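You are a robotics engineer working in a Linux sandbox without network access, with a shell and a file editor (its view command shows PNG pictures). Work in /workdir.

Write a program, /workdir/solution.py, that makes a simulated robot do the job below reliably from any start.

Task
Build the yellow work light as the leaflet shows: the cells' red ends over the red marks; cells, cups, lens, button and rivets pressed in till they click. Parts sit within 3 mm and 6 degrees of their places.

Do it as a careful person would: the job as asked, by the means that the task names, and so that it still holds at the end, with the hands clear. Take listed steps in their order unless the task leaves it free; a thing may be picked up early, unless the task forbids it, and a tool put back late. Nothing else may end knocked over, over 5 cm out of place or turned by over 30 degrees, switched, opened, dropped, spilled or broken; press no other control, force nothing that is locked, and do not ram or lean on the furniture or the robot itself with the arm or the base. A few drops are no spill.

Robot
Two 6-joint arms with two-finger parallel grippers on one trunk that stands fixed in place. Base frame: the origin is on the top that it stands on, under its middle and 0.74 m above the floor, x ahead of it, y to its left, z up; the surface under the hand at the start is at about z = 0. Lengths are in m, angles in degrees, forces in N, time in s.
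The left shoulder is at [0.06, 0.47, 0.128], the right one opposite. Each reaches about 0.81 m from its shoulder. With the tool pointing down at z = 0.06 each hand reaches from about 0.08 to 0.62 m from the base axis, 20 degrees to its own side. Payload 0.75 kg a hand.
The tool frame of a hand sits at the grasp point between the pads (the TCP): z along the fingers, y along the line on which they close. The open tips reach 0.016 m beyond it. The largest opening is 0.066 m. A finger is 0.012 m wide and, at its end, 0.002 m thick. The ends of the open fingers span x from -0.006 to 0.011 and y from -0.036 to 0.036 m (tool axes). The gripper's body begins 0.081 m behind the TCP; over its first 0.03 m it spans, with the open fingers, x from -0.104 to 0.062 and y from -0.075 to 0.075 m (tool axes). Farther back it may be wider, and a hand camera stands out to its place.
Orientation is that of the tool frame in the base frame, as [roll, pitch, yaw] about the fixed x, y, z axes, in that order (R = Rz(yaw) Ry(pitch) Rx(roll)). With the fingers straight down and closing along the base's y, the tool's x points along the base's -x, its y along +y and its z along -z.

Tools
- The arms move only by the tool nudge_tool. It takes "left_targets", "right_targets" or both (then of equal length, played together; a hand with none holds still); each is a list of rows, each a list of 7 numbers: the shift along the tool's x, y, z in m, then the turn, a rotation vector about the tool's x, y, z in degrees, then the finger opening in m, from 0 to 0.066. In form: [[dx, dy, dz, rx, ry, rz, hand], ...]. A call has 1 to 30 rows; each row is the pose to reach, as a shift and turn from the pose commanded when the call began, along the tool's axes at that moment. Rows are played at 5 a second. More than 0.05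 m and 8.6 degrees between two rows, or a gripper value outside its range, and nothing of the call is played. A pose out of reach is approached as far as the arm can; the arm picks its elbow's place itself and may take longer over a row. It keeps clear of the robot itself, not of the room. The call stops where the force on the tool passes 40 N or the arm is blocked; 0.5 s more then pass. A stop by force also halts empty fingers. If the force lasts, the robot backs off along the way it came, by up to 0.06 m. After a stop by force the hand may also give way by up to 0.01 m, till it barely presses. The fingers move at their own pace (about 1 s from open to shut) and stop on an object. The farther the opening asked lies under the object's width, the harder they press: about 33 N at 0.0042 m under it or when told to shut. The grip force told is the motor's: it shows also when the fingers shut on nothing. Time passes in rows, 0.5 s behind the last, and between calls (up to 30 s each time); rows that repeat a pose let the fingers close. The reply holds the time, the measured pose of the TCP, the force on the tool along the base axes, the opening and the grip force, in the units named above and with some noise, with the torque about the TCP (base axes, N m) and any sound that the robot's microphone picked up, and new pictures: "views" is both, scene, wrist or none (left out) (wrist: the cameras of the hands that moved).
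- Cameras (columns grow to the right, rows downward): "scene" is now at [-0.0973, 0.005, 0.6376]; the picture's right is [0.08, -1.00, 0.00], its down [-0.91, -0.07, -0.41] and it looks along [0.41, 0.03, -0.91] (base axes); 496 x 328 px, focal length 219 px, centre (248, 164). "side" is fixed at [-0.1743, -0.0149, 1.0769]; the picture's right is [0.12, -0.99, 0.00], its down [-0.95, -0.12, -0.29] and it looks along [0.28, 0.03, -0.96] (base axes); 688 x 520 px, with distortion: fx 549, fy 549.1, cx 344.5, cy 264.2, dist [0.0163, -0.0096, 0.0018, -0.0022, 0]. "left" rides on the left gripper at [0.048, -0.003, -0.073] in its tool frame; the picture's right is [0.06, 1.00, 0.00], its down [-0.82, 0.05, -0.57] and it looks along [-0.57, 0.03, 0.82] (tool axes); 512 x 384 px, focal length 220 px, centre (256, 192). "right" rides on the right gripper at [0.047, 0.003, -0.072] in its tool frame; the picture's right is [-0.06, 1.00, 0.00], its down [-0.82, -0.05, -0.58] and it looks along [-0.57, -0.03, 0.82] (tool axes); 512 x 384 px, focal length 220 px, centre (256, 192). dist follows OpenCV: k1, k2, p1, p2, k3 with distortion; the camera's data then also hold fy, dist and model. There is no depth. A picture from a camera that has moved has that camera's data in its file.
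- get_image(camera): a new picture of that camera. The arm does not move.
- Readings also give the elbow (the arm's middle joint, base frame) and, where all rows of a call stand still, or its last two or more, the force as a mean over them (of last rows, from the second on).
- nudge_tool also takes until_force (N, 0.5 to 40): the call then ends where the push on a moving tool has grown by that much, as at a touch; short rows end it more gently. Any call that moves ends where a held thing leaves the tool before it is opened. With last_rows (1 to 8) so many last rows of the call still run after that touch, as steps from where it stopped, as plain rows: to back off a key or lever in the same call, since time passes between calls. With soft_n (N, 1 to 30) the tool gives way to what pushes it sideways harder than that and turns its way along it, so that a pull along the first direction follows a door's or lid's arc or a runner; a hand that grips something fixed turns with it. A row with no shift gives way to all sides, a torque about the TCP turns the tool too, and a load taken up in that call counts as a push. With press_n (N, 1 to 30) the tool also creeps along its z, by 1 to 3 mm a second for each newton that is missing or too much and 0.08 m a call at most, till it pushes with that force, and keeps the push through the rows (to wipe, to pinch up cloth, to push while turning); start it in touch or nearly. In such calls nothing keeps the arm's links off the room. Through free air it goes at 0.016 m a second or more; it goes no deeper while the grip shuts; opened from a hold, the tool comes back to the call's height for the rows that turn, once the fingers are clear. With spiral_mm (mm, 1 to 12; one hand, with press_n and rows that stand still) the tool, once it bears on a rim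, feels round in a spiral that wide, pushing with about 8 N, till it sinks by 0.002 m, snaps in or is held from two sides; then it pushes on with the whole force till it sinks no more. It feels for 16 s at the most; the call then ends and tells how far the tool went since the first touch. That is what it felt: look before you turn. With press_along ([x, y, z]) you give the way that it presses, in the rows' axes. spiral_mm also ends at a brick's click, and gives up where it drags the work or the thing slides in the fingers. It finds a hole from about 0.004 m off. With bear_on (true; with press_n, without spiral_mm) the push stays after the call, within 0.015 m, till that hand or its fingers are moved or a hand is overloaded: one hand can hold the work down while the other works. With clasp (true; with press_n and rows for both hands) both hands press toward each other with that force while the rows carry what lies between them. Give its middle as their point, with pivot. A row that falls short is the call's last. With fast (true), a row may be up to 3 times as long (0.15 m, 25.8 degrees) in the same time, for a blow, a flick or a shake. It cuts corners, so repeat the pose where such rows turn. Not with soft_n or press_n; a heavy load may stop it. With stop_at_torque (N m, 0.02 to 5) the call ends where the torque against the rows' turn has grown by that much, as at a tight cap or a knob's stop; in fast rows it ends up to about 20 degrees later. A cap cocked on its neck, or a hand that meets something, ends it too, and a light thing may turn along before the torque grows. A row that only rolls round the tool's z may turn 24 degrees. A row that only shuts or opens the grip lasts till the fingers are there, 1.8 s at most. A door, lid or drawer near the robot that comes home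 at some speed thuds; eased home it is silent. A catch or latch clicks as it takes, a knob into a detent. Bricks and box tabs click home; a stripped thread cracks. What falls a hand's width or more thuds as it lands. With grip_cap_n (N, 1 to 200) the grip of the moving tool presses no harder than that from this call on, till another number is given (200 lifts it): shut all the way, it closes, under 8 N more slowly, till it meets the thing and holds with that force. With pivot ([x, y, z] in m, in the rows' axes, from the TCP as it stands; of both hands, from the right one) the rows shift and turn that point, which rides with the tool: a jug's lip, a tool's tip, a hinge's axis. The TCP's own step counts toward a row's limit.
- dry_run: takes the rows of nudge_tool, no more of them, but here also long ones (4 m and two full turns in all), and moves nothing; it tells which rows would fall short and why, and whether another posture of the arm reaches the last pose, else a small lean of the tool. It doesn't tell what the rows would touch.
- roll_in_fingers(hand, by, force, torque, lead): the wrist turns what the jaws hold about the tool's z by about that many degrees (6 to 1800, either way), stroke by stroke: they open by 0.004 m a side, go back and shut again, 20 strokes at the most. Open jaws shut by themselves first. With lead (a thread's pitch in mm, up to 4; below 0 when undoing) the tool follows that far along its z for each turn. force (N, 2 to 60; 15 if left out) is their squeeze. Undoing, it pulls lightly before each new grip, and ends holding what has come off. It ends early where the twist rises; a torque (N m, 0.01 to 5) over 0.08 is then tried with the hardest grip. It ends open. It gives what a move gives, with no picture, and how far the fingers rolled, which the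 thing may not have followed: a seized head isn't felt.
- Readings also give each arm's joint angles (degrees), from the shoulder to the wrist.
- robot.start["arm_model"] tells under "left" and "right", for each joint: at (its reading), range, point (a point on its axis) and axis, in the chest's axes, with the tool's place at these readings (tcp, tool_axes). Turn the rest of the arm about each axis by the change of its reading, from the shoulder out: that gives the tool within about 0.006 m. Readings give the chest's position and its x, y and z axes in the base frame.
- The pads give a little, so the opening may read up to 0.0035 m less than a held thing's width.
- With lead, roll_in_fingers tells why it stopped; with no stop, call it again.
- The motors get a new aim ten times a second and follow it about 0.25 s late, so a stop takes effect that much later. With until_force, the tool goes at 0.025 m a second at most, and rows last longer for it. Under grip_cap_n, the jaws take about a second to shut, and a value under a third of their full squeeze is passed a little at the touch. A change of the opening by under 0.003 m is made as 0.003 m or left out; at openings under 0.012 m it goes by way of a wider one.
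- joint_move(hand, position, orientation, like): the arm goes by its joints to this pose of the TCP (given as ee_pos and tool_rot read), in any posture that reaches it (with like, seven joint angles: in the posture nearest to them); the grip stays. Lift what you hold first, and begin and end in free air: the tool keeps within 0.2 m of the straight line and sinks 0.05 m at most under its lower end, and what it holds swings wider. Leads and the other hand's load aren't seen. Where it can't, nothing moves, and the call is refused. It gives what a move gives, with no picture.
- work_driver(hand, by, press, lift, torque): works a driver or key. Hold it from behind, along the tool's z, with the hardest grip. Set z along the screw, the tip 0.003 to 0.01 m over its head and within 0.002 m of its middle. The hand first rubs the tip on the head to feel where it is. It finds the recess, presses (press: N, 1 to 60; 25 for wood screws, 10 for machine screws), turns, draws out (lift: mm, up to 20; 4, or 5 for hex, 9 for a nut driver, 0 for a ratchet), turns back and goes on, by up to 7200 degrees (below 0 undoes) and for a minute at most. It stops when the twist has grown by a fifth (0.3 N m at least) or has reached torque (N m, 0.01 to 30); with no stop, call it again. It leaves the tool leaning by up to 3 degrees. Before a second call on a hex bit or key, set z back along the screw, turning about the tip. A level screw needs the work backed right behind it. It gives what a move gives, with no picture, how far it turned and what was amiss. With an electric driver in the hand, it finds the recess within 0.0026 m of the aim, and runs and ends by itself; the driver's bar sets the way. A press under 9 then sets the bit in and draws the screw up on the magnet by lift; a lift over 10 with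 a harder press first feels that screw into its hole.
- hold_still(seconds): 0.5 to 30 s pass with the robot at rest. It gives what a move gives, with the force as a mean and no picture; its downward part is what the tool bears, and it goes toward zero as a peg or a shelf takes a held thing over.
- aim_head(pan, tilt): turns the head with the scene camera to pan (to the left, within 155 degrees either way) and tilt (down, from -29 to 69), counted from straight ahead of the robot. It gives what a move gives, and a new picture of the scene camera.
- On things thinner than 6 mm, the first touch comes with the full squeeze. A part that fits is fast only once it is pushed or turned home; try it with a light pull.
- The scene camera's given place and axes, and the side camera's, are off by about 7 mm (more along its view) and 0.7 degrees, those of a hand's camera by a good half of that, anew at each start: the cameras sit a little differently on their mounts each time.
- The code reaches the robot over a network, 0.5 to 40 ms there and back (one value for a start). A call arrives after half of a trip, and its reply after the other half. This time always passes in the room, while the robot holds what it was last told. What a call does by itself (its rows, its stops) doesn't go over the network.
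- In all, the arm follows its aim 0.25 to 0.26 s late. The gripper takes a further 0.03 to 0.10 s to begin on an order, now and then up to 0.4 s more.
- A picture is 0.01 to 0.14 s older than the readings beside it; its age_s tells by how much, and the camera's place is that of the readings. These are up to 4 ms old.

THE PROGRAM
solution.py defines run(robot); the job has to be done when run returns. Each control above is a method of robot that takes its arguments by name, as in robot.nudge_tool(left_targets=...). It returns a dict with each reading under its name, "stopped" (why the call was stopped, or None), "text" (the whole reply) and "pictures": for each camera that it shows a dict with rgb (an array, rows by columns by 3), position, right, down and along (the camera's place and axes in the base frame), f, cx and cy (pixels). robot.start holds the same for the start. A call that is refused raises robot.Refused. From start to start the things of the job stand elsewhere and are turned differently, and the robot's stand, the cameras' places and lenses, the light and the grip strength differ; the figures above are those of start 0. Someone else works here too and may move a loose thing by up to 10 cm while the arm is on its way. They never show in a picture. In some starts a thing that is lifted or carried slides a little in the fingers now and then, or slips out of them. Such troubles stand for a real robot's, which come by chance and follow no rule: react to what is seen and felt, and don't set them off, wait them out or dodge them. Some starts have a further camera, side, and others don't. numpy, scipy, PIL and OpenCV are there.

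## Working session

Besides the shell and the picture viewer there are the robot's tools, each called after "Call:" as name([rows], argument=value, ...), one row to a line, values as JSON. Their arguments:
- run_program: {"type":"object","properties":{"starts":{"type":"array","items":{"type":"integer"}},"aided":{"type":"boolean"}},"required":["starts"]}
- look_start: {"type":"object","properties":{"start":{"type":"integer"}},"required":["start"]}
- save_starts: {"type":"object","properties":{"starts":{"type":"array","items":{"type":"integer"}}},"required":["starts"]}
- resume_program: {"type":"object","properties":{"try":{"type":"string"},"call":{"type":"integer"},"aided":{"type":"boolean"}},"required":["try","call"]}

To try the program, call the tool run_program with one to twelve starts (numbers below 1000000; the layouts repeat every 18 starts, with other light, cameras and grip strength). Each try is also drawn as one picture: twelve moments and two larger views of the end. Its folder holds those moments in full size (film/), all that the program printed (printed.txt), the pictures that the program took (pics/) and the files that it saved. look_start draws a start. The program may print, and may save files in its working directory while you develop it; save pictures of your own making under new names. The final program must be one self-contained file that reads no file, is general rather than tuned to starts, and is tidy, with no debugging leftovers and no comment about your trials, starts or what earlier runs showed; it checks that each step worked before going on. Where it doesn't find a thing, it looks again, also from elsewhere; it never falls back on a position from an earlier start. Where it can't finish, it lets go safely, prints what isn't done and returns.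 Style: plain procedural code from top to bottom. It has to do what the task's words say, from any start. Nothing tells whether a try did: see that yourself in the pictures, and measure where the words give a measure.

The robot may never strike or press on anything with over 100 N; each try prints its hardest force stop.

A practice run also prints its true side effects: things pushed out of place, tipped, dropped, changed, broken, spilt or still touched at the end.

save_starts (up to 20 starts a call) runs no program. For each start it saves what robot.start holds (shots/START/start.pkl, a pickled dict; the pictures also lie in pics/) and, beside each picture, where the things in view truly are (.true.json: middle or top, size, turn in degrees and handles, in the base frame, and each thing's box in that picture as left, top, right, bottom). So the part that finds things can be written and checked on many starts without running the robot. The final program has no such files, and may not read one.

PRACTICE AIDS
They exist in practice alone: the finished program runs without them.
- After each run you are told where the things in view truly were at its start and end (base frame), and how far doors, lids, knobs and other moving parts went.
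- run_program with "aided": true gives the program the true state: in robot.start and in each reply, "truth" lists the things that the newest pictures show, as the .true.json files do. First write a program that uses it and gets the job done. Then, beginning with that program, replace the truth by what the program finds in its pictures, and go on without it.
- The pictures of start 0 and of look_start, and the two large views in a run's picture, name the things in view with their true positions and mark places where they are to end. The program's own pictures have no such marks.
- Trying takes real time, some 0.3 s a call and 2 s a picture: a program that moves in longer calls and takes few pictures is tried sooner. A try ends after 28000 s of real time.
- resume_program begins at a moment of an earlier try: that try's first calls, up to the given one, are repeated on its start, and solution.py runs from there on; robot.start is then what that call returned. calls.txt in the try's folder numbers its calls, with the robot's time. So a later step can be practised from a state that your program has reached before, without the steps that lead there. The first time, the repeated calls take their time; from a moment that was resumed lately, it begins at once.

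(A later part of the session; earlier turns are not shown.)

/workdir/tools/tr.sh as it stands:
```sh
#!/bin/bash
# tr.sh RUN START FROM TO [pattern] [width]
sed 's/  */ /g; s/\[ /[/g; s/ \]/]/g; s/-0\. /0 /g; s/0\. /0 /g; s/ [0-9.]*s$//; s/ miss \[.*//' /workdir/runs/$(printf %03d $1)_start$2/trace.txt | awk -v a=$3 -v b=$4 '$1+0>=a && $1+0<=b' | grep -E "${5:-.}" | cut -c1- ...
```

Call:
run_program(starts=[91,98,99,100,101,102,103,104,105,106,107,108], aided=true)

```text
start 91: the program ran to its end; ended at 1161 s after 738 calls; force stops 0; side effects: none; picture: runs/024_start91/film.png
truly, at the start (base frame, m): work light back middle [0.362, -0.215, 0.022], turned -103.0 degrees; switch board middle [0.493, -0.003, 0.012], turned -18.0 degrees; lamp strip middle [0.363, -0.432, 0.006], turned 1.0 degrees; work light front middle [0.48, -0.214, 0.017], turned -91.0 degrees; lithium cell middle [0.312, 0.254, 0.009], turned 157.0 degrees; lithium cell middle [0.552, 0.255, 0.009], turned 30.0 degrees; beam cup middle [0.187, -0.103, 0.008], turned -22.0 degrees; beam cup middle [0.384, -0.052, 0.008], turned -5.0 degrees; beam cup middle [0.219, -0.388, 0.008], turned 120.0 degrees; beam cup middle [0.118, -0.204, 0.008], turned -44.0 degrees; bar lens middle [0.493, 0.143, 0.006], turned -94.0 degrees; rubber button middle [0.468, -0.062, 0.009], turned 13.0 degrees; push rivet middle [0.246, 0.22, 0.006], turned -169.0 degrees; push rivet middle [0.257, 0.148, 0.012], turned 16.0 degrees; push rivet middle [0.368, 0.059, 0.006], turned -150.0 degrees; push rivet middle [0.423, 0.247, 0.006], turned -113.0 degrees
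truly, at the end (base frame, m): work light back middle [0.171, 0.057, 0.022], turned -90.0 degrees; switch board middle [0.17, -0.017, 0.034], turned -90.0 degrees; lamp strip middle [0.171, 0.073, 0.025], turned -90.0 degrees; work light front middle [0.17, 0.057, 0.031], turned -90.0 degrees; lithium cell middle [0.171, 0.116, 0.013], turned -90.0 degrees; lithium cell middle [0.171, 0.043, 0.013], turned -90.0 degrees; beam cup middle [0.171, 0.056, 0.036], turned -22.0 degrees; beam cup middle [0.171, 0.022, 0.036], turned -126.0 degrees; beam cup middle [0.171, 0.124, 0.036], turned -76.0 degrees; beam cup middle [0.171, 0.09, 0.036], turned -45.0 degrees; bar lens middle [0.17, 0.074, 0.051], turned -90.0 degrees; rubber button middle [0.17, -0.017, 0.049], turned 13.0 degrees; push rivet middle [0.152, 0.153, 0.046], turned 85.0 degrees; push rivet middle [0.19, 0.153, 0.046], turned 120.0 degrees; push rivet middle [0.19, -0.039, 0.046], turned 14.0 degrees; push rivet middle [0.152, -0.039, 0.046], turned 56.0 degrees
Trying again: the switch has moved
The work light is built.
648  1161 END cpu 48

start 98: the program ran to its end; ended at 1237 s after 831 calls; force stops 0; side effects: none; picture: runs/024_start98/film.png
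truly, at the start (base frame, m): work light back middle [0.336, -0.081, 0.022], turned -104.0 degrees; switch board middle [0.436, -0.148, 0.012], turned -9.0 degrees; lamp strip middle [0.318, -0.482, 0.006], turned -7.0 degrees; work light front middle [0.494, -0.32, 0.017], turned -85.0 degrees; lithium cell middle [0.425, 0.046, 0.009], turned 74.0 degrees; lithium cell middle [0.41, 0.189, 0.009], turned -106.0 degrees; beam cup middle [0.485, 0.003, 0.008], turned -22.0 degrees; beam cup middle [0.119, -0.19, 0.008], turned -67.0 degrees; beam cup middle [0.291, -0.312, 0.008], turned 47.0 degrees; beam cup middle [0.215, -0.204, 0.008], turned -113.0 degrees; bar lens middle [0.506, -0.123, 0.006], turned 95.0 degrees; rubber button middle [0.221, 0.365, 0.009], turned 136.0 degrees; push rivet middle [0.178, 0.252, 0.006], turned 168.0 degrees; push rivet middle [0.246, -0.123, 0.006], turned 135.0 degrees; push rivet middle [0.212, -0.011, 0.006], turned 151.0 degrees; push rivet middle [0.136, 0.229, 0.006], turned 52.0 degrees
truly, at the end (base frame, m): work light back middle [0.249, -0.041, 0.022], turned -166.0 degrees; switch board middle [0.178, -0.059, 0.034], turned 15.0 degrees; lamp strip middle [0.266, -0.036, 0.025], turned -166.0 degrees; work light front middle [0.25, -0.041, 0.031], turned -166.0 degrees; lithium cell middle [0.236, -0.044, 0.013], turned -166.0 degrees; lithium cell middle [0.307, -0.026, 0.013], turned -166.0 degrees; beam cup middle [0.217, -0.049, 0.036], turned -127.0 degrees; beam cup middle [0.283, -0.032, 0.036], turned -114.0 degrees; beam cup middle [0.316, -0.024, 0.036], turned 30.0 degrees; beam cup middle [0.25, -0.041, 0.036], turned -145.0 degrees; bar lens middle [0.266, -0.036, 0.051], turned 14.0 degrees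; rubber button middle [0.178, -0.059, 0.049], turned -1.0 degrees; push rivet middle [0.347, -0.035, 0.046], turned 0.0 degrees; push rivet middle [0.161, -0.083, 0.046], turned -111.0 degrees; push rivet middle [0.338, 0.001, 0.046], turned 29.0 degrees; push rivet middle [0.152, -0.046, 0.046], turned 42.0 degrees
Trying again: the back has moved
Trying again: the rivet is not in the fingers
The work light is built.
701  1237 END cpu 52

start 99: the program ran to its end; ended at 1216 s after 668 calls; force stops 0; side effects: none; picture: runs/024_start99/film.png
truly, at the start (base frame, m): work light back middle [0.186, -0.089, 0.022], turned -84.0 degrees; switch board middle [0.022, 0.125, 0.012], turned 158.0 degrees; lamp strip middle [0.121, -0.301, 0.006], turned -152.0 degrees; work light front middle [0.316, -0.476, 0.017], turned 143.0 degrees; lithium cell middle [0.352, 0.326, 0.009], turned 54.0 degrees; lithium cell middle [0.06, 0.221, 0.009], turned 139.0 degrees; beam cup middle [0.335, -0.043, 0.008], turned -149.0 degrees; beam cup middle [0.295, -0.16, 0.008], turned -145.0 degrees; beam cup middle [0.064, -0.188, 0.008], turned 73.0 degrees; beam cup middle [0.491, -0.34, 0.008], turned -77.0 degrees; bar lens middle [0.39, 0.084, 0.006], turned -81.0 degrees; rubber button middle [0.283, -0.085, 0.009], turned 138.0 degrees; push rivet middle [0.252, 0.017, 0.006], turned 47.0 degrees; push rivet middle [0.352, -0.128, 0.006], turned 130.0 degrees; push rivet middle [0.101, -0.034, 0.006], turned 10.0 degrees; push rivet middle [0.281, 0.058, 0.006], turned 21.0 degrees
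truly, at the end (base frame, m): work light back middle [0.186, -0.09, 0.022], turned -84.0 degrees; switch board middle [0.193, -0.164, 0.034], turned -84.0 degrees; lamp strip middle [0.184, -0.074, 0.025], turned -84.0 degrees; work light front middle [0.186, -0.091, 0.031], turned -84.0 degrees; lithium cell middle [0.188, -0.104, 0.013], turned -84.0 degrees; lithium cell middle [0.18, -0.032, 0.013], turned -84.0 degrees; beam cup middle [0.186, -0.091, 0.036], turned -97.0 degrees; beam cup middle [0.183, -0.057, 0.036], turned -108.0 degrees; beam cup middle [0.179, -0.023, 0.036], turned 97.0 degrees; beam cup middle [0.189, -0.124, 0.036], turned -55.0 degrees; bar lens middle [0.184, -0.074, 0.051], turned -84.0 degrees; rubber button middle [0.193, -0.164, 0.049], turned -7.0 degrees; push rivet middle [0.215, -0.184, 0.046], turned 81.0 degrees; push rivet middle [0.177, -0.188, 0.046], turned -110.0 degrees; push rivet middle [0.157, 0.003, 0.046], turned 80.0 degrees; push rivet middle [0.195, 0.007, 0.046], turned 21.0 degrees
Trying again: no clear way
Trying again: the cup has moved
Trying again: stopped in row 7 (left hand): the held thing left the tool; the commanded pose is now the measured one
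The work light is built.
667  1216 END cpu 62

start 100: the program ran to its end; ended at 1072 s after 622 calls; force stops 0; side effects: none; picture: runs/024_start100/film.png
truly, at the start (base frame, m): work light back middle [0.335, -0.045, 0.022], turned -93.0 degrees; switch board middle [0.464, 0.26, 0.012], turned -71.0 degrees; lamp strip middle [0.268, -0.268, 0.006], turned -167.0 degrees; work light front middle [0.443, -0.384, 0.017], turned 81.0 degrees; lithium cell middle [0.154, 0.342, 0.009], turned 174.0 degrees; lithium cell middle [0.199, -0.001, 0.009], turned -108.0 degrees; beam cup middle [0.265, -0.13, 0.008], turned -53.0 degrees; beam cup middle [0.402, -0.175, 0.008], turned 106.0 degrees; beam cup middle [0.562, -0.339, 0.008], turned -62.0 degrees; beam cup middle [0.312, -0.394, 0.008], turned -140.0 degrees; bar lens middle [0.407, 0.089, 0.006], turned 85.0 degrees; rubber button middle [0.373, 0.191, 0.009], turned -77.0 degrees; push rivet middle [0.157, 0.062, 0.006], turned -137.0 degrees; push rivet middle [0.178, 0.16, 0.006], turned 166.0 degrees; push rivet middle [0.302, -0.189, 0.006], turned -135.0 degrees; push rivet middle [0.188, -0.173, 0.006], turned 143.0 degrees
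truly, at the end (base frame, m): work light back middle [0.238, -0.036, 0.022], turned 14.0 degrees; switch board middle [0.31, -0.018, 0.034], turned 14.0 degrees; lamp strip middle [0.222, -0.039, 0.025], turned 14.0 degrees; work light front middle [0.238, -0.035, 0.031], turned 14.0 degrees; lithium cell middle [0.251, -0.032, 0.013], turned 14.0 degrees; lithium cell middle [0.181, -0.05, 0.013], turned 14.0 degrees; beam cup middle [0.205, -0.043, 0.036], turned 66.0 degrees; beam cup middle [0.238, -0.035, 0.036], turned 105.0 degrees; beam cup middle [0.271, -0.027, 0.036], turned -34.0 degrees; beam cup middle [0.172, -0.052, 0.036], turned 39.0 degrees; bar lens middle [0.222, -0.039, 0.051], turned 14.0 degrees; rubber button middle [0.31, -0.018, 0.049], turned -18.0 degrees; push rivet middle [0.327, 0.006, 0.046], turned 163.0 degrees; push rivet middle [0.14, -0.04, 0.046], turned -121.0 degrees; push rivet middle [0.336, -0.031, 0.046], turned -43.0 degrees; push rivet middle [0.149, -0.077, 0.046], turned -127.0 degrees
The work light is built.
606  1072 END cpu 42

start 101: the program ran to its end; ended at 1212 s after 717 calls; force stops 1, the hardest at 40 N; side effects: none; picture: runs/024_start101/film.png
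truly, at the start (base frame, m): work light back middle [0.338, -0.051, 0.022], turned -85.0 degrees; switch board middle [0.461, 0.312, 0.012], turned 123.0 degrees; lamp strip middle [0.186, -0.275, 0.006], turned 172.0 degrees; work light front middle [0.289, -0.452, 0.017], turned -143.0 degrees; lithium cell middle [0.401, 0.082, 0.009], turned 92.0 degrees; lithium cell middle [0.094, 0.266, 0.009], turned 34.0 degrees; beam cup middle [0.232, -0.004, 0.008], turned 4.0 degrees; beam cup middle [0.177, -0.031, 0.008], turned -150.0 degrees; beam cup middle [0.53, -0.405, 0.008], turned 71.0 degrees; beam cup middle [0.248, -0.151, 0.008], turned -26.0 degrees; bar lens middle [0.472, 0.068, 0.006], turned -87.0 degrees; rubber button middle [0.272, -0.036, 0.009], turned -96.0 degrees; push rivet middle [0.467, -0.092, 0.006], turned 72.0 degrees; push rivet middle [0.126, 0.033, 0.006], turned -105.0 degrees; push rivet middle [0.21, 0.102, 0.006], turned 142.0 degrees; push rivet middle [0.477, 0.2, 0.006], turned 55.0 degrees
truly, at the end (base frame, m): work light back middle [0.232, 0.037, 0.022], turned -14.0 degrees; switch board middle [0.304, 0.018, 0.034], turned 166.0 degrees; lamp strip middle [0.216, 0.041, 0.025], turned -14.0 degrees; work light front middle [0.232, 0.036, 0.031], turned -14.0 degrees; lithium cell middle [0.246, 0.033, 0.014], turned -14.0 degrees; lithium cell middle [0.175, 0.051, 0.013], turned -14.0 degrees; beam cup middle [0.167, 0.053, 0.036], turned 94.0 degrees; beam cup middle [0.233, 0.037, 0.036], turned -118.0 degrees; beam cup middle [0.266, 0.029, 0.036], turned 72.0 degrees; beam cup middle [0.2, 0.045, 0.036], turned 65.0 degrees; bar lens middle [0.215, 0.04, 0.051], turned 166.0 degrees; rubber button middle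 [0.304, 0.018, 0.049], turned -35.0 degrees; push rivet middle [0.33, 0.032, 0.046], turned -30.0 degrees; push rivet middle [0.135, 0.041, 0.046], turned 120.0 degrees; push rivet middle [0.144, 0.078, 0.046], turned 169.0 degrees; push rivet middle [0.321, -0.005, 0.046], turned 45.0 degrees
Trying again: the cell has moved
The work light is built.
681  1212 END cpu 52

start 102: the program ran to its end; ended at 1225 s after 672 calls; force stops 0; side effects: none; picture: runs/024_start102/film.png
truly, at the start (base frame, m): work light back middle [0.353, 0.195, 0.022], turned -97.0 degrees; switch board middle [0.423, 0.002, 0.012], turned -27.0 degrees; lamp strip middle [0.335, -0.019, 0.006], turned 86.0 degrees; work light front middle [0.43, -0.2, 0.017], turned -171.0 degrees; lithium cell middle [0.229, 0.545, 0.009], turned 158.0 degrees; lithium cell middle [0.474, 0.285, 0.009], turned 57.0 degrees; beam cup middle [0.176, 0.039, 0.008], turned -48.0 degrees; beam cup middle [0.449, 0.198, 0.008], turned 109.0 degrees; beam cup middle [0.485, -0.035, 0.008], turned 90.0 degrees; beam cup middle [0.257, -0.26, 0.008], turned -178.0 degrees; bar lens middle [0.272, 0.21, 0.006], turned 95.0 degrees; rubber button middle [0.368, 0.496, 0.009], turned 47.0 degrees; push rivet middle [0.424, 0.36, 0.006], turned -151.0 degrees; push rivet middle [0.504, 0.162, 0.006], turned 66.0 degrees; push rivet middle [0.24, 0.064, 0.006], turned 141.0 degrees; push rivet middle [0.465, 0.069, 0.006], turned 106.0 degrees
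truly, at the end (base frame, m): work light back middle [0.243, -0.037, 0.022], turned 14.0 degrees; switch board middle [0.315, -0.019, 0.034], turned 14.0 degrees; lamp strip middle [0.226, -0.041, 0.025], turned 14.0 degrees; work light front middle [0.243, -0.037, 0.031], turned 14.0 degrees; lithium cell middle [0.186, -0.051, 0.013], turned 14.0 degrees; lithium cell middle [0.257, -0.033, 0.013], turned 14.0 degrees; beam cup middle [0.21, -0.045, 0.036], turned -123.0 degrees; beam cup middle [0.243, -0.037, 0.036], turned 125.0 degrees; beam cup middle [0.276, -0.028, 0.036], turned 76.0 degrees; beam cup middle [0.177, -0.053, 0.036], turned -28.0 degrees; bar lens middle [0.227, -0.041, 0.051], turned 14.0 degrees; rubber button middle [0.315, -0.019, 0.049], turned 47.0 degrees; push rivet middle [0.155, -0.078, 0.046], turned -168.0 degrees; push rivet middle [0.341, -0.032, 0.046], turned 45.0 degrees; push rivet middle [0.145, -0.042, 0.046], turned -121.0 degrees; push rivet middle [0.332, 0.005, 0.046], turned 45.0 degrees
The work light is built.
653  1225 END cpu 84

start 103: the program ran to its end; ended at 95 s after 32 calls; force stops 0; side effects: none; picture: runs/024_start103/film.png
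truly, at the start (base frame, m): work light back middle [0.142, 0.129, 0.022], turned -106.0 degrees; switch board middle [-0.018, 0.191, 0.012], turned 32.0 degrees; lamp strip middle [0.186, -0.163, 0.006], turned -61.0 degrees; work light front middle [0.391, -0.254, 0.017], turned 40.0 degrees; lithium cell middle [0.36, 0.271, 0.009], turned 28.0 degrees; lithium cell middle [0.242, 0.332, 0.014], turned 149.0 degrees; beam cup middle [0.209, -0.393, 0.008], turned 160.0 degrees; beam cup middle [0.252, 0.166, 0.008], turned -151.0 degrees; beam cup middle [0.356, -0.072, 0.008], turned -80.0 degrees; beam cup middle [0.014, -0.088, 0.008], turned 72.0 degrees; bar lens middle [0.335, 0.037, 0.006], turned -155.0 degrees; rubber button middle [-0.018, 0.282, 0.009], turned 97.0 degrees; push rivet middle [0.47, 0.395, 0.006], turned -113.0 degrees; push rivet middle [0.422, 0.229, 0.006], turned 23.0 degrees; push rivet middle [0.345, 0.113, 0.006], turned -61.0 degrees; push rivet middle [0.33, 0.201, 0.006], turned 93.0 degrees
truly, at the end (base frame, m): work light back middle [0.142, 0.129, 0.022], turned -106.0 degrees; switch board middle [-0.018, 0.191, 0.012], turned 32.0 degrees; lamp strip middle [0.186, -0.163, 0.006], turned -61.0 degrees; work light front middle [0.391, -0.254, 0.017], turned 40.0 degrees; lithium cell middle [0.36, 0.271, 0.009], turned 28.0 degrees; lithium cell middle [0.242, 0.332, 0.014], turned 149.0 degrees; beam cup middle [0.209, -0.393, 0.008], turned 160.0 degrees; beam cup middle [0.252, 0.166, 0.008], turned -151.0 degrees; beam cup middle [0.356, -0.072, 0.008], turned -80.0 degrees; beam cup middle [0.014, -0.088, 0.008], turned 72.0 degrees; bar lens middle [0.335, 0.037, 0.006], turned -155.0 degrees; rubber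 button middle [-0.018, 0.282, 0.009], turned 97.0 degrees; push rivet middle [0.47, 0.395, 0.006], turned -113.0 degrees; push rivet middle [0.422, 0.229, 0.006], turned 23.0 degrees; push rivet middle [0.345, 0.113, 0.006], turned -61.0 degrees; push rivet middle [0.33, 0.201, 0.006], turned 93.0 degrees
Trying again: the back cannot be gripped
Trying again: the back cannot be gripped
Trying again: the back cannot be gripped
Trying again: the back cannot be gripped
Trying again: the back cannot be gripped
Trying again: the back cannot be gripped
Trying again: the back cannot be gripped
Trying again: the back cannot be gripped
Trying again: the back cannot be gripped
Trying again: the back cannot be gripped
Trying again: the back cannot be gripped
Trying again: the back cannot be gripped
Trying again: the back cannot be gripped
Trying again: the back cannot be gripped
Trying again: the back cannot be gripped
Trying again: the back cannot be gripped
Not done: cell, cell, switch, strip, cup, cup, cup, cup, front, lens, button, rivet, rivet, rivet, rivet
 32    95 END cpu 41

start 104: the program ran to its end; ended at 1147 s after 653 calls; force stops 0; side effects: none; picture: runs/024_start104/film.png
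truly, at the start (base frame, m): work light back middle [0.18, 0.036, 0.022], turned 156.0 degrees; switch board middle [0.434, -0.072, 0.012], turned -84.0 degrees; lamp strip middle [0.067, -0.089, 0.006], turned -175.0 degrees; work light front middle [0.434, -0.365, 0.017], turned -1.0 degrees; lithium cell middle [0.218, 0.43, 0.009], turned -155.0 degrees; lithium cell middle [0.059, 0.191, 0.009], turned -63.0 degrees; beam cup middle [0.268, -0.31, 0.008], turned 106.0 degrees; beam cup middle [0.188, -0.111, 0.008], turned -28.0 degrees; beam cup middle [0.267, -0.228, 0.008], turned 152.0 degrees; beam cup middle [0.213, -0.351, 0.008], turned 17.0 degrees; bar lens middle [0.329, -0.146, 0.006], turned 179.0 degrees; rubber button middle [0.276, 0.157, 0.009], turned -123.0 degrees; push rivet middle [0.323, 0.136, 0.006], turned 13.0 degrees; push rivet middle [0.191, 0.224, 0.012], turned -94.0 degrees; push rivet middle [0.417, 0.05, 0.006], turned 28.0 degrees; push rivet middle [0.396, 0.265, 0.006], turned 124.0 degrees
truly, at the end (base frame, m): work light back middle [0.239, 0.026, 0.022], turned 165.0 degrees; switch board middle [0.168, 0.044, 0.034], turned -15.0 degrees; lamp strip middle [0.255, 0.021, 0.025], turned 165.0 degrees; work light front middle [0.24, 0.026, 0.031], turned 165.0 degrees; lithium cell middle [0.296, 0.01, 0.013], turned 165.0 degrees; lithium cell middle [0.226, 0.029, 0.013], turned 165.0 degrees; beam cup middle [0.272, 0.016, 0.036], turned 61.0 degrees; beam cup middle [0.206, 0.034, 0.036], turned 60.0 degrees; beam cup middle [0.239, 0.025, 0.036], turned -119.0 degrees; beam cup middle [0.305, 0.008, 0.036], turned -45.0 degrees; bar lens middle [0.256, 0.021, 0.051], turned 165.0 degrees; rubber button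 middle [0.168, 0.044, 0.049], turned 102.0 degrees; push rivet middle [0.151, 0.069, 0.046], turned 134.0 degrees; push rivet middle [0.337, 0.019, 0.046], turned 60.0 degrees; push rivet middle [0.141, 0.032, 0.046], turned 134.0 degrees; push rivet middle [0.327, -0.017, 0.046], turned -59.0 degrees
The work light is built.
628  1147 END cpu 82

start 105: the program ran to its end; ended at 1159 s after 717 calls; force stops 0; side effects: none; picture: runs/024_start105/film.png
truly, at the start (base frame, m): work light back middle [0.272, 0.02, 0.022], turned 82.0 degrees; switch board middle [0.081, 0.051, 0.012], turned -157.0 degrees; lamp strip middle [0.111, -0.244, 0.006], turned 138.0 degrees; work light front middle [0.362, -0.214, 0.017], turned -77.0 degrees; lithium cell middle [0.32, 0.201, 0.009], turned -19.0 degrees; lithium cell middle [-0.034, 0.164, 0.009], turned 52.0 degrees; beam cup middle [0.15, -0.077, 0.008], turned 159.0 degrees; beam cup middle [0.275, -0.136, 0.008], turned -131.0 degrees; beam cup middle [0.146, -0.367, 0.008], turned 102.0 degrees; beam cup middle [0.408, -0.38, 0.008], turned 102.0 degrees; bar lens middle [0.372, -0.006, 0.006], turned -88.0 degrees; rubber button middle [0.329, 0.327, 0.009], turned -36.0 degrees; push rivet middle [0.38, 0.2, 0.006], turned 120.0 degrees; push rivet middle [0.175, 0.36, 0.006], turned -81.0 degrees; push rivet middle [0.189, 0.42, 0.006], turned 29.0 degrees; push rivet middle [0.161, 0.044, 0.006], turned 69.0 degrees
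truly, at the end (base frame, m): work light back middle [0.238, 0.028, 0.022], turned -29.0 degrees; switch board middle [0.302, -0.008, 0.034], turned 151.0 degrees; lamp strip middle [0.223, 0.036, 0.025], turned -29.0 degrees; work light front middle [0.238, 0.027, 0.031], turned -29.0 degrees; lithium cell middle [0.25, 0.021, 0.013], turned -29.0 degrees; lithium cell middle [0.186, 0.056, 0.013], turned -29.0 degrees; beam cup middle [0.267, 0.011, 0.036], turned -141.0 degrees; beam cup middle [0.238, 0.028, 0.036], turned -41.0 degrees; beam cup middle [0.178, 0.061, 0.036], turned -153.0 degrees; beam cup middle [0.208, 0.044, 0.036], turned -137.0 degrees; bar lens middle [0.223, 0.036, 0.051], turned -29.0 degrees; rubber button middle [0.302, -0.008, 0.049], turned -36.0 degrees; push rivet middle [0.331, -0.003, 0.046], turned 94.0 degrees; push rivet middle [0.312, -0.036, 0.046], turned -30.0 degrees; push rivet middle [0.163, 0.091, 0.046], turned 92.0 degrees; push rivet middle [0.144, 0.058, 0.046], turned 156.0 degrees
Trying again: the switch has moved
The work light is built.
647  1159 END cpu 52

start 106: the program ran to its end; ended at 1073 s after 604 calls; force stops 0; side effects: none; picture: runs/024_start106/film.png
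truly, at the start (base frame, m): work light back middle [0.286, 0.068, 0.022], turned 158.0 degrees; switch board middle [0.407, 0.203, 0.012], turned 20.0 degrees; lamp strip middle [0.132, -0.101, 0.006], turned 92.0 degrees; work light front middle [0.404, -0.327, 0.017], turned 76.0 degrees; lithium cell middle [0.228, 0.215, 0.015], turned 78.0 degrees; lithium cell middle [0.36, 0.424, 0.009], turned 177.0 degrees; beam cup middle [0.212, -0.035, 0.008], turned 56.0 degrees; beam cup middle [0.355, -0.477, 0.008], turned -22.0 degrees; beam cup middle [0.311, -0.119, 0.008], turned -45.0 degrees; beam cup middle [0.228, -0.249, 0.008], turned -176.0 degrees; bar lens middle [0.447, 0.001, 0.006], turned 78.0 degrees; rubber button middle [0.087, 0.235, 0.009], turned 151.0 degrees; push rivet middle [0.317, 0.258, 0.006], turned 37.0 degrees; push rivet middle [0.396, 0.316, 0.006], turned -19.0 degrees; push rivet middle [0.311, -0.037, 0.006], turned -123.0 degrees; push rivet middle [0.282, 0.375, 0.006], turned 71.0 degrees
truly, at the end (base frame, m): work light back middle [0.237, 0.033, 0.022], turned -15.0 degrees; switch board middle [0.308, 0.013, 0.034], turned 165.0 degrees; lamp strip middle [0.221, 0.037, 0.025], turned -15.0 degrees; work light front middle [0.236, 0.033, 0.031], turned -15.0 degrees; lithium cell middle [0.18, 0.049, 0.014], turned -15.0 degrees; lithium cell middle [0.25, 0.029, 0.014], turned -15.0 degrees; beam cup middle [0.27, 0.024, 0.036], turned 116.0 degrees; beam cup middle [0.204, 0.042, 0.036], turned 128.0 degrees; beam cup middle [0.237, 0.033, 0.036], turned -91.0 degrees; beam cup middle [0.171, 0.051, 0.036], turned -72.0 degrees; bar lens middle [0.22, 0.037, 0.051], turned 165.0 degrees; rubber button middle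 [0.308, 0.013, 0.049], turned -134.0 degrees; push rivet middle [0.324, -0.01, 0.046], turned 31.0 degrees; push rivet middle [0.334, 0.026, 0.046], turned 74.0 degrees; push rivet middle [0.139, 0.04, 0.046], turned 150.0 degrees; push rivet middle [0.149, 0.077, 0.046], turned 92.0 degrees
The work light is built.
604  1073 END cpu 42

start 107: the program ran to its end; ended at 1348 s after 734 calls; force stops 0; side effects: none; picture: runs/024_start107/film.png
truly, at the start (base frame, m): work light back middle [0.279, -0.048, 0.022], turned 85.0 degrees; switch board middle [0.361, 0.227, 0.012], turned 62.0 degrees; lamp strip middle [0.114, -0.25, 0.006], turned 2.0 degrees; work light front middle [0.421, -0.332, 0.017], turned 3.0 degrees; lithium cell middle [0.071, 0.325, 0.009], turned 39.0 degrees; lithium cell middle [0.491, 0.301, 0.009], turned -162.0 degrees; beam cup middle [0.366, -0.23, 0.008], turned -142.0 degrees; beam cup middle [0.253, 0.111, 0.008], turned 29.0 degrees; beam cup middle [0.365, -0.019, 0.008], turned -176.0 degrees; beam cup middle [0.298, -0.204, 0.008], turned 1.0 degrees; bar lens middle [0.423, 0.105, 0.006], turned -68.0 degrees; rubber button middle [0.494, 0.252, 0.009], turned -136.0 degrees; push rivet middle [0.346, 0.101, 0.006], turned 20.0 degrees; push rivet middle [0.334, 0.324, 0.006], turned 91.0 degrees; push rivet middle [0.144, 0.077, 0.006], turned 43.0 degrees; push rivet middle [0.129, 0.178, 0.006], turned 125.0 degrees
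truly, at the end (base frame, m): work light back middle [0.216, -0.025, 0.022], turned -148.0 degrees; switch board middle [0.154, -0.065, 0.034], turned 32.0 degrees; lamp strip middle [0.231, -0.015, 0.025], turned -148.0 degrees; work light front middle [0.216, -0.026, 0.031], turned -148.0 degrees; lithium cell middle [0.266, 0.007, 0.014], turned -147.0 degrees; lithium cell middle [0.204, -0.032, 0.013], turned -148.0 degrees; beam cup middle [0.245, -0.006, 0.036], turned -139.0 degrees; beam cup middle [0.216, -0.024, 0.036], turned -27.0 degrees; beam cup middle [0.187, -0.042, 0.036], turned -24.0 degrees; beam cup middle [0.274, 0.012, 0.036], turned -11.0 degrees; bar lens middle [0.23, -0.017, 0.051], turned 32.0 degrees; rubber button middle [0.498, 0.228, 0.01], turned -165.0 degrees; push rivet middle [0.346, 0.101, 0.006], turned 20.0 degrees; push rivet middle [0.334, 0.324, 0.006], turned 91.0 degrees; push rivet middle [0.144, 0.077, 0.006], turned 43.0 degrees; push rivet middle [0.129, 0.178, 0.006], turned 125.0 degrees
Trying again: the button does not go in
Trying again: no button is in sight
Trying again: no button is in sight
Trying again: no button is in sight
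Trying again: no button is in sight
Trying again: no button is in sight
Trying again: no button is in sight
Not done: button, rivet, rivet, rivet, rivet
704  1348 END cpu 89

start 108: the program ran to its end; ended at 1153 s after 711 calls; force stops 0; side effects: none; picture: runs/024_start108/film.png
truly, at the start (base frame, m): work light back middle [0.325, -0.036, 0.022], turned -90.0 degrees; switch board middle [0.17, 0.152, 0.012], turned -168.0 degrees; lamp strip middle [0.297, -0.383, 0.006], turned 84.0 degrees; work light front middle [0.378, -0.296, 0.017], turned -93.0 degrees; lithium cell middle [0.161, 0.041, 0.009], turned -40.0 degrees; lithium cell middle [0.086, 0.139, 0.009], turned 151.0 degrees; beam cup middle [0.428, -0.112, 0.008], turned -114.0 degrees; beam cup middle [0.475, -0.358, 0.008], turned -175.0 degrees; beam cup middle [0.193, -0.353, 0.008], turned 179.0 degrees; beam cup middle [0.051, -0.259, 0.008], turned -10.0 degrees; bar lens middle [0.432, 0.115, 0.006], turned 61.0 degrees; rubber button middle [0.384, 0.225, 0.009], turned 130.0 degrees; push rivet middle [0.086, 0.344, 0.006], turned 54.0 degrees; push rivet middle [0.336, 0.332, 0.006], turned -4.0 degrees; push rivet middle [0.316, 0.141, 0.006], turned -115.0 degrees; push rivet middle [0.328, 0.151, 0.006], turned 24.0 degrees
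truly, at the end (base frame, m): work light back middle [0.247, -0.041, 0.022], turned 14.0 degrees; switch board middle [0.319, -0.023, 0.034], turned -166.0 degrees; lamp strip middle [0.23, -0.045, 0.025], turned 14.0 degrees; work light front middle [0.247, -0.042, 0.031], turned 14.0 degrees; lithium cell middle [0.26, -0.038, 0.013], turned 14.0 degrees; lithium cell middle [0.19, -0.056, 0.013], turned 14.0 degrees; beam cup middle [0.28, -0.033, 0.036], turned -160.0 degrees; beam cup middle [0.247, -0.041, 0.036], turned -161.0 degrees; beam cup middle [0.181, -0.058, 0.036], turned -32.0 degrees; beam cup middle [0.214, -0.049, 0.036], turned 64.0 degrees; bar lens middle [0.231, -0.046, 0.051], turned -166.0 degrees; rubber button middle [0.319, -0.023, 0.049], turned -171.0 degrees; push rivet middle [0.158, -0.083, 0.046], turned -106.0 degrees; push rivet middle [0.149, -0.047, 0.046], turned -151.0 degrees; push rivet middle [0.345, -0.036, 0.046], turned -60.0 degrees; push rivet middle [0.335, 0.0, 0.046], turned 54.0 degrees
The work light is built.
635  1153 END cpu 89
```

```bash
cd /workdir; tools/tr.sh 24 103 0 40 . 260 | head -24; echo; grep -nE "STEP|TROUBLE" runs/024_start107/trace.txt | tail -22 | head -8 | cut -c1-150
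```

```text
 2 2 reset left [4 -25 6 3 -8 4]
 5 6 reset right [3 -31 8 -8 -4 1]
 7 11 stock leaf [128.8 235. -12.] strip(178,-164) lens(546,74) button(-20,276) switch(500,-112) cup(13,-90) cup(517,-141) cup(559,293) cup(569,-115) rivet(530,142) rivet(498,18) rivet(494,-142) rivet(476,-136)
 8 17 stock leaf [128.8 235. -12.] strip(180,-162) lens(548,74) button(-18,276) switch(504,-114) cup(15,-89) cup(557,287) cup(521,-143) cup(599,-127) rivet(498,18) rivet(498,-145) rivet(480,-139) rivet(532,140)
 9 22 stock leaf [128.8 235. -12.] strip(178,-164) lens(546,76) button(-20,276) switch(500,-112) cup(13,-90) cup(557,293) cup(517,-141) cup(569,-114) rivet(496,18) rivet(494,-142) rivet(530,145) rivet(524,122)
 10 27 stock leaf [128.8 235. -12.] strip(182,-162) lens(550,72) button(-16,278) switch(508,-115) cup(19,-89) cup(523,-143) cup(601,-129) cup(573,-111) rivet(564,299) rivet(502,18) rivet(500,-145) rivet(484,-137)
 11 33 stock leaf [128.8 235. -12.] lens(550,72) button(-16,278) cup(601,-129) cup(573,-111) rivet(564,299) rivet(502,18) strip(176,-164) switch(500,-112) cup(11,-90) cup(519,-142) rivet(496,-142) rivet(478,-136)
 12 38 stock leaf [128.8 235. -12.] strip(180,-164) lens(546,72) button(-18,276) switch(504,-114) cup(16,-92) cup(557,289) cup(519,-143) cup(469,-137) rivet(612,78) rivet(498,18) rivet(532,142) rivet(524,120)
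 14 47 stock leaf [128.8 235. -12.] lens(546,72) button(-18,276) switch(504,-114) cup(16,-92) cup(557,289) cup(519,-143) cup(469,-137) rivet(612,78) rivet(498,18) rivet(532,142) rivet(524,120) back(132,90) strip(166,-156)
 17 56 solve left 1 agree 1 waist 0.0 off [0 0.2 0.1 -1. -1.3 -0.4] mount [0.1 0 0 0 0 -0.] back [142.8 122. -110.7]
 19 61 solve left 2 agree 2 waist 0.0 off [0 0.5 -0.4 -0.9 -0.1 -4.7] mount [0.1 -0.6 0 -0.4 0 -0.1] back [141.6 126.7 -106.3]
 21 66 solve left 3 agree 3 waist 0.0 off [0 0.3 -0.2 -0.9 -0.2 -4.4] mount [0.1 -0.5 0 -0.2 -0.1 -0.1] back [141.4 127.4 -106.6]
 23 71 solve left 4 agree 4 waist 0.0 off [0 0.2 -0.1 -0.8 -0.2 -4.3] mount [0.2 -0.4 0 -0.2 -0.1 -0.1] back [141.5 127.9 -106.7]
 25 74 solve left 5 agree 5 waist 0.0 off [0 0.4 -0.3 -0.9 -0.1 -4.3] mount [0.3 -0.5 -0.1 -0.2 -0.1 -0.2] back [141.3 127.4 -106.6]
 27 79 solve left 6 agree 6 waist 0.0 off [0 0.3 -0.2 -0.8 -0.2 -4.4] mount [0.3 -0.4 0 -0.1 -0.1 -0.1] back [141.5 127.5 -106.7]
 29 84 solve left 7 agree 7 waist 0.0 off [0 0.3 -0.3 -0.8 -0.1 -4.3] mount [0.3 -0.4 0 -0.2 -0.1 -0.1] back [141.4 127.3 -106.7]
 32 95 site [346. 48. 45.] []
 32 95 plan back cost inf
 32 95 TROUBLE Trying again: the back cannot be gripped
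 32 95 site [346. 48. 45.] []
 32 95 plan back cost inf
 32 95 TROUBLE Trying again: the back cannot be gripped
 32 95 site [346. 48. 45.] []
 32 95 plan back cost inf

218:348   624 STEP 9 lens
244:397   706 STEP 10 button
276:463   809 TROUBLE Trying again: the button does not go in
280:479   839 STEP 10 button
286:487   852 STEP 10 button
301:511   904 TROUBLE Trying again: no button is in sight
302:511   904 STEP 10 button
311:522   931 STEP 10 button
```

```bash
cd /workdir; n=$(grep -m1 "STEP 10" runs/024_start107/trace.txt | awk '{print $1}'); tools/tr.sh 24 107 $n 640 . 170 | head -110
```

```text
397 706 track [0.4 0.5 -0.1 0 -0.1 -0.1]
397 706 DONE lens by hand [-0.1 -0.1 0.8] back [0.214, -0.021, 0.022] -150.0 | cup[-35. -0.6 36.] y9 t0; cup[-0.9 0.5 36.] y121 t0; cup[33.6 0.2 36.] y124 t0; cup[-68.6 -
397 706 STEP 10 button
399 712 fit button r28 s0.91 n48 step [-0.6 -1.5 0.3 0 0 -0.] at [495.8 253.8 0.2 -0.]
399 712 inspect button True
399 712 plan button cost 8.1 left open 27 tool [493.9 261.1 26.3 180 -20 -75.] -> [146.7 -56.9 65.1 -179.9 -20.1 -13.9]
402 718 fit button r9 s0.96 n62 step [0.2 -0.1 0.5 0 0 -0.] at [496. 253.7 0.7 -0.]
402 718 align 0 from [0.4 -1. -2.8 0.2 0 -0.1] to [0.4 -1. -2.8 0.2 0 -0.1] trim [13 -27 17 -16 10 13]
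404 721 sink -0.5,0.3,4.9/4 0.2,-0.1,0.4/4
405 722 grip 13.0 32.7
407 724 hold True step [-0.3 0 -0.1 0 0.1 -0.] open 13.0
411 737 fit back r10 s0.91 n226 step [0.4 0.4 0.6 0.1 0.1 -0.2] at [217.3 -20.8 -0.2 -149.1]
411 737 sight [24. 1.] doubt 0.73 foreseen 0.56
414 742 hold True step [0.9 0.1 -1.9 0 -0.1 0.] open 14.6
414 742 track [-0.6 -0.6 -0.4 0.1 0 0.1]
417 749 align 3 from [-0.9 -1.7 0.5 0.3 0.2 -0.3] to [-0.1 -0.3 0.8 -0.1 0 -0.] trim [-1 -36 15 7 20 5]
421 755 sink -0.1,-0.2,10.4/6 0.3,-0.1,4.9/5 0.4,-0.3,3.7/10 0.5,-0.6,3.6/11
426 758 press 0.0,-0.1,0.0/11 0.0,-0.2,0.0/11 0.1,-0.2,0.0/11 0.1,-0.3,0.0/11 2.2,-9.3,19.1/-4
429 762 fit back r10 s0.90 n264 step [1.5 3.1 0.7 0 -0.1 1.1] at [217.8 -23.4 0 -147.9]
429 762 sight [37. 9.] doubt 0.78 foreseen 0.60
431 764 reset left [1 -27 -2 2 -11 3]
434 770 hold True step [0 0 0 0 0 0.] open 14.6
434 770 track [-0.9 -0.7 -0.9 0.1 0 0.]
436 775 align 2 from [-1.1 -0.4 -1.2 0 0.2 -0.1] to [-0.3 -0.3 0.3 0.1 0 -0.1] trim [0 -38 -11 15 -6 -9]
439 779 sink 0.6,-1.0,12.5/5 0.7,-1.0,7.5/6 0.4,-1.3,7.0/13
444 784 press -0.4,0.9,-3.2/12 -0.2,0.9,-3.3/16 -0.1,0.9,-3.3/16 -0.0,0.9,-3.3/15 -0.1,-0.7,1.2/-8
447 787 fit back r10 s0.92 n246 step [0.6 1.4 0.9 0 0.2 0.3] at [218.3 -23.8 0 -147.6]
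447 787 sight [31. 4.] doubt 0.71 foreseen 0.60
449 789 reset left [-1 -23 -16 2 0 4]
452 795 hold True step [0 0.1 0 0.1 0 0.] open 14.6
452 795 track [-0.6 -0.5 -0.6 0 0 0.]
454 800 align 2 from [-1.1 0.2 -3.1 0.5 0.1 -0.1] to [-0.6 -0.7 0.2 0.3 0.1 -0.1] trim [0 -22 20 23 -7 -20]
457 804 sink 0.2,0.3,8.6/5 0.9,0.4,3.9/7 1.0,-0.3,3.9/11
462 808 press 0.1,-0.0,-0.2/14 0.1,0.1,-0.3/18 0.2,0.1,-0.2/19 0.3,0.2,-0.2/18 1.1,-1.5,5.1/-7
463 809 TROUBLE Trying again: the button does not go in
467 822 hold True step [0 0 0.1 0 0 -0.] open 14.6
474 833 sink 2.6,-5.3,19.2/3 1.4,-4.6,15.0/6 1.5,-3.9,10.5/5 1.3,-3.7,5.4/5 2.2,-3.6,3.8/9 2.3,-3.7,3.8/9
479 839 fit button r12 s0.56 n31 step [-0.5 -9.8 0 0 0 0.] at [500.7 232.4 0 0.1]
479 839 STEP 10 button
481 840 reset left [-4 -27 4 -4 -8 -9]
483 845 fit button r28 s0.46 n23 step [-0.8 0 0 0 0 0.] at [500 232.4 0 0.1]
485 848 fit button r50 s0.68 n28 step [-0.2 -0.3 0 0 0 0.] at [500.6 232.1 0 0.1]
487 852 fit button r28 s0.43 n21 step [-0.8 0.4 0 0 0 0.] at [499.7 232.6 0 0.1]
487 852 inspect button False
487 852 STEP 10 button
489 856 stock leaf [498.7 5.6 1.5] back(219,-23) rivet(341,323) rivet(350,95) rivet(140,77) stand(249,261) rivet(131,175)
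490 858 stock leaf [498.7 5.6 1.5] back(219,-23) rivet(341,323) rivet(350,95) rivet(140,77) stand(249,261) rivet(129,174)
491 860 stock leaf [498.7 5.6 1.5] back(219,-23) rivet(341,323) rivet(350,95) rivet(140,77) stand(249,259) rivet(133,173)
492 863 stock leaf [498.7 5.6 1.5] back(219,-23) rivet(341,323) rivet(350,95) rivet(140,77) stand(247,261) rivet(129,174)
493 866 stock leaf [498.7 5.6 1.5] back(219,-23) rivet(341,323) rivet(350,95) rivet(140,77) stand(249,239) rivet(133,171)
494 868 stock leaf [498.7 5.6 1.5] back(219,-23) rivet(341,323) rivet(350,95) rivet(140,77) stand(249,259) rivet(131,173)
496 873 stock leaf [498.7 5.6 1.5] back(219,-23) rivet(341,323) rivet(350,95) rivet(140,77) stand(249,259) rivet(130,170)
498 877 stock leaf [498.7 5.6 1.5] back(219,-23) rivet(341,323) rivet(350,95) rivet(140,77) stand(249,259) rivet(130,170)
500 881 stock leaf [498.7 5.6 1.5] back(219,-23) rivet(341,323) rivet(350,95) rivet(140,77) stand(249,259) rivet(130,170)
502 884 stock leaf [498.7 5.6 1.5] back(219,-23) rivet(341,323) rivet(350,95) rivet(140,77) rivet(130,170) stand(251,262)
505 893 stock leaf [498.7 5.6 1.5] back(219,-23) rivet(341,323) rivet(350,95) rivet(140,77) stand(247,259) rivet(128,178)
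507 897 stock leaf [498.7 5.6 1.5] back(219,-23) rivet(341,323) rivet(350,95) rivet(140,77) stand(247,259) rivet(126,176)
509 901 stock leaf [498.7 5.6 1.5] back(219,-23) rivet(341,323) rivet(350,95) rivet(140,77) stand(247,259) rivet(126,176)
511 904 stock leaf [498.7 5.6 1.5] back(219,-23) rivet(341,323) rivet(350,95) rivet(140,77) stand(247,259) rivet(126,176)
511 904 TROUBLE Trying again: no button is in sight
511 904 STEP 10 button
513 909 stock leaf [498.7 5.6 1.5] back(219,-23) rivet(341,323) rivet(350,95) rivet(140,77) stand(249,261) button(503,234) rivet(131,175)
516 917 fit button r28 s0.48 n25 step [-1.5 -1.2 0 0 0 -0.] at [501.6 232.4 0 -0.]
516 917 fit button r28 s0.48 n25 step [-1.5 -1.2 0 0 0 -0.] at [501.6 232.4 0 -0.]
518 923 fit button r50 s0.53 n21 step [-2.6 -1.3 0 0 0 0.] at [500.5 232.3 0 0.]
518 923 fit button r28 s0.53 n22 step [-2.6 -1.2 0 0 0 0.] at [500.5 232.4 0 0.]
520 926 fit button r110 s0.62 n22 step [-2.1 -2.9 0 0 0 0.] at [500.9 230.7 0 0.]
522 931 fit button r28 s0.48 n26 step [0.4 1.7 0 0 0 0.] at [501.3 232.4 0 0.]
522 931 inspect button False
522 931 STEP 10 button
525 939 stock leaf [498.7 5.6 1.5] back(219,-23) rivet(341,323) rivet(350,95) rivet(140,77) stand(249,261) rivet(131,175)
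526 941 stock leaf [498.7 5.6 1.5] back(219,-23) rivet(341,323) rivet(350,95) rivet(140,77) stand(249,261) rivet(129,174)
527 943 stock leaf [498.7 5.6 1.5] back(219,-23) rivet(341,323) rivet(350,95) rivet(140,77) stand(249,259) rivet(133,173)
528 946 stock leaf [498.7 5.6 1.5] back(219,-23) rivet(341,323) rivet(350,95) rivet(140,77) stand(247,261) rivet(129,174)
529 949 stock leaf [498.7 5.6 1.5] back(219,-23) rivet(341,323) rivet(350,95) rivet(140,77) stand(249,239) rivet(133,171)
530 951 stock leaf [498.7 5.6 1.5] back(219,-23) rivet(341,323) rivet(350,95) rivet(140,77) stand(249,259) rivet(131,173)
532 957 stock leaf [498.7 5.6 1.5] back(219,-23) rivet(341,323) rivet(350,95) rivet(140,77) stand(249,259) rivet(130,170)
534 960 stock leaf [498.7 5.6 1.5] back(219,-23) rivet(341,323) rivet(350,95) rivet(140,77) stand(249,259) rivet(130,170)
536 964 stock leaf [498.7 5.6 1.5] back(219,-23) rivet(341,323) rivet(350,95) rivet(140,77) stand(249,259) rivet(130,170)
538 968 stock leaf [498.7 5.6 1.5] back(219,-23) rivet(341,323) rivet(350,95) rivet(140,77) rivet(130,170) stand(251,262)
541 976 stock leaf [498.7 5.6 1.5] back(219,-23) rivet(341,323) rivet(350,95) rivet(140,77) stand(247,257) rivet(128,178)
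543 980 stock leaf [498.7 5.6 1.5] back(219,-23) rivet(341,323) rivet(350,95) rivet(140,77) stand(247,257) rivet(126,176)
545 984 stock leaf [498.7 5.6 1.5] back(219,-23) rivet(341,323) rivet(350,95) rivet(140,77) stand(247,257) rivet(126,176)
547 988 stock leaf [498.7 5.6 1.5] back(219,-23) rivet(341,323) rivet(350,95) rivet(140,77) stand(247,257) rivet(126,176)
547 988 TROUBLE Trying again: no button is in sight
547 988 STEP 10 button
549 992 stock leaf [498.7 5.6 1.5] back(219,-23) rivet(341,323) rivet(350,95) rivet(140,77) stand(249,261) button(503,234) rivet(131,175)
552 1001 fit button r28 s0.46 n24 step [-1.3 -1.3 0 0 0 -0.] at [501.7 232.3 0 -0.]
552 1001 fit button r28 s0.46 n24 step [-1.3 -1.3 0 0 0 -0.] at [501.7 232.3 0 -0.]
554 1004 fit button r50 s0.50 n20 step [-2.2 -1.7 0 0 0 -0.] at [500.9 231.9 0 -0.]
554 1004 fit button r28 s0.49 n20 step [-2.2 -1.7 0 0 0 -0.] at [500.9 231.9 0 -0.]
556 1008 fit button r110 s0.64 n23 step [-2.4 -3.4 0 0 0 -0.] at [500.6 230.2 0 -0.]
558 1014 fit button r28 s0.47 n25 step [0.8 2. 0 0 0 -0.] at [501.5 232.2 0 0.]
558 1014 inspect button False
558 1014 STEP 10 button
561 1021 stock leaf [498.7 5.6 1.5] back(219,-23) rivet(341,323) rivet(350,95) rivet(140,77) stand(249,261) rivet(131,175)
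562 1024 stock leaf [498.7 5.6 1.5] back(219,-23) rivet(341,323) rivet(350,95) rivet(140,77) stand(249,261) rivet(131,174)
563 1026 stock leaf [498.7 5.6 1.5] back(219,-23) rivet(341,323) rivet(350,95) rivet(140,77) stand(249,259) rivet(133,173)
564 1028 stock leaf [498.7 5.6 1.5] back(219,-23) rivet(341,323) rivet(350,95) rivet(140,77) stand(247,261) rivet(129,174)
565 1031 stock leaf [498.7 5.6 1.5] back(219,-23) rivet(341,323) rivet(350,95) rivet(140,77) stand(249,239) rivet(133,171)
566 1034 stock leaf [498.7 5.6 1.5] back(219,-23) rivet(341,323) rivet(350,95) rivet(140,77) stand(249,259) rivet(131,173)
568 1039 stock leaf [498.7 5.6 1.5] back(219,-23) rivet(341,323) rivet(350,95) rivet(140,77) stand(249,259) rivet(130,170)
570 1043 stock leaf [498.7 5.6 1.5] back(219,-23) rivet(341,323) rivet(350,95) rivet(140,77) stand(249,259) rivet(130,170)
572 1047 stock leaf [498.7 5.6 1.5] back(219,-23) rivet(341,323) rivet(350,95) rivet(140,77) stand(249,259) rivet(130,170)
574 1050 stock leaf [498.7 5.6 1.5] back(219,-23) rivet(341,323) rivet(350,95) rivet(140,77) rivet(130,170) stand(251,262)
577 1059 stock leaf [498.7 5.6 1.5] back(219,-23) rivet(341,323) rivet(350,95) rivet(140,77) stand(247,259) rivet(128,180)
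579 1063 stock leaf [498.7 5.6 1.5] back(219,-23) rivet(341,323) rivet(350,95) rivet(140,77) stand(247,259) rivet(126,176)
581 1067 stock leaf [498.7 5.6 1.5] back(219,-23) rivet(341,323) rivet(350,95) rivet(140,77) stand(247,259) rivet(126,176)
583 1070 stock leaf [498.7 5.6 1.5] back(219,-23) rivet(341,323) rivet(350,95) rivet(140,77) stand(247,259) rivet(126,176)
583 1070 TROUBLE Trying again: no button is in sight
```

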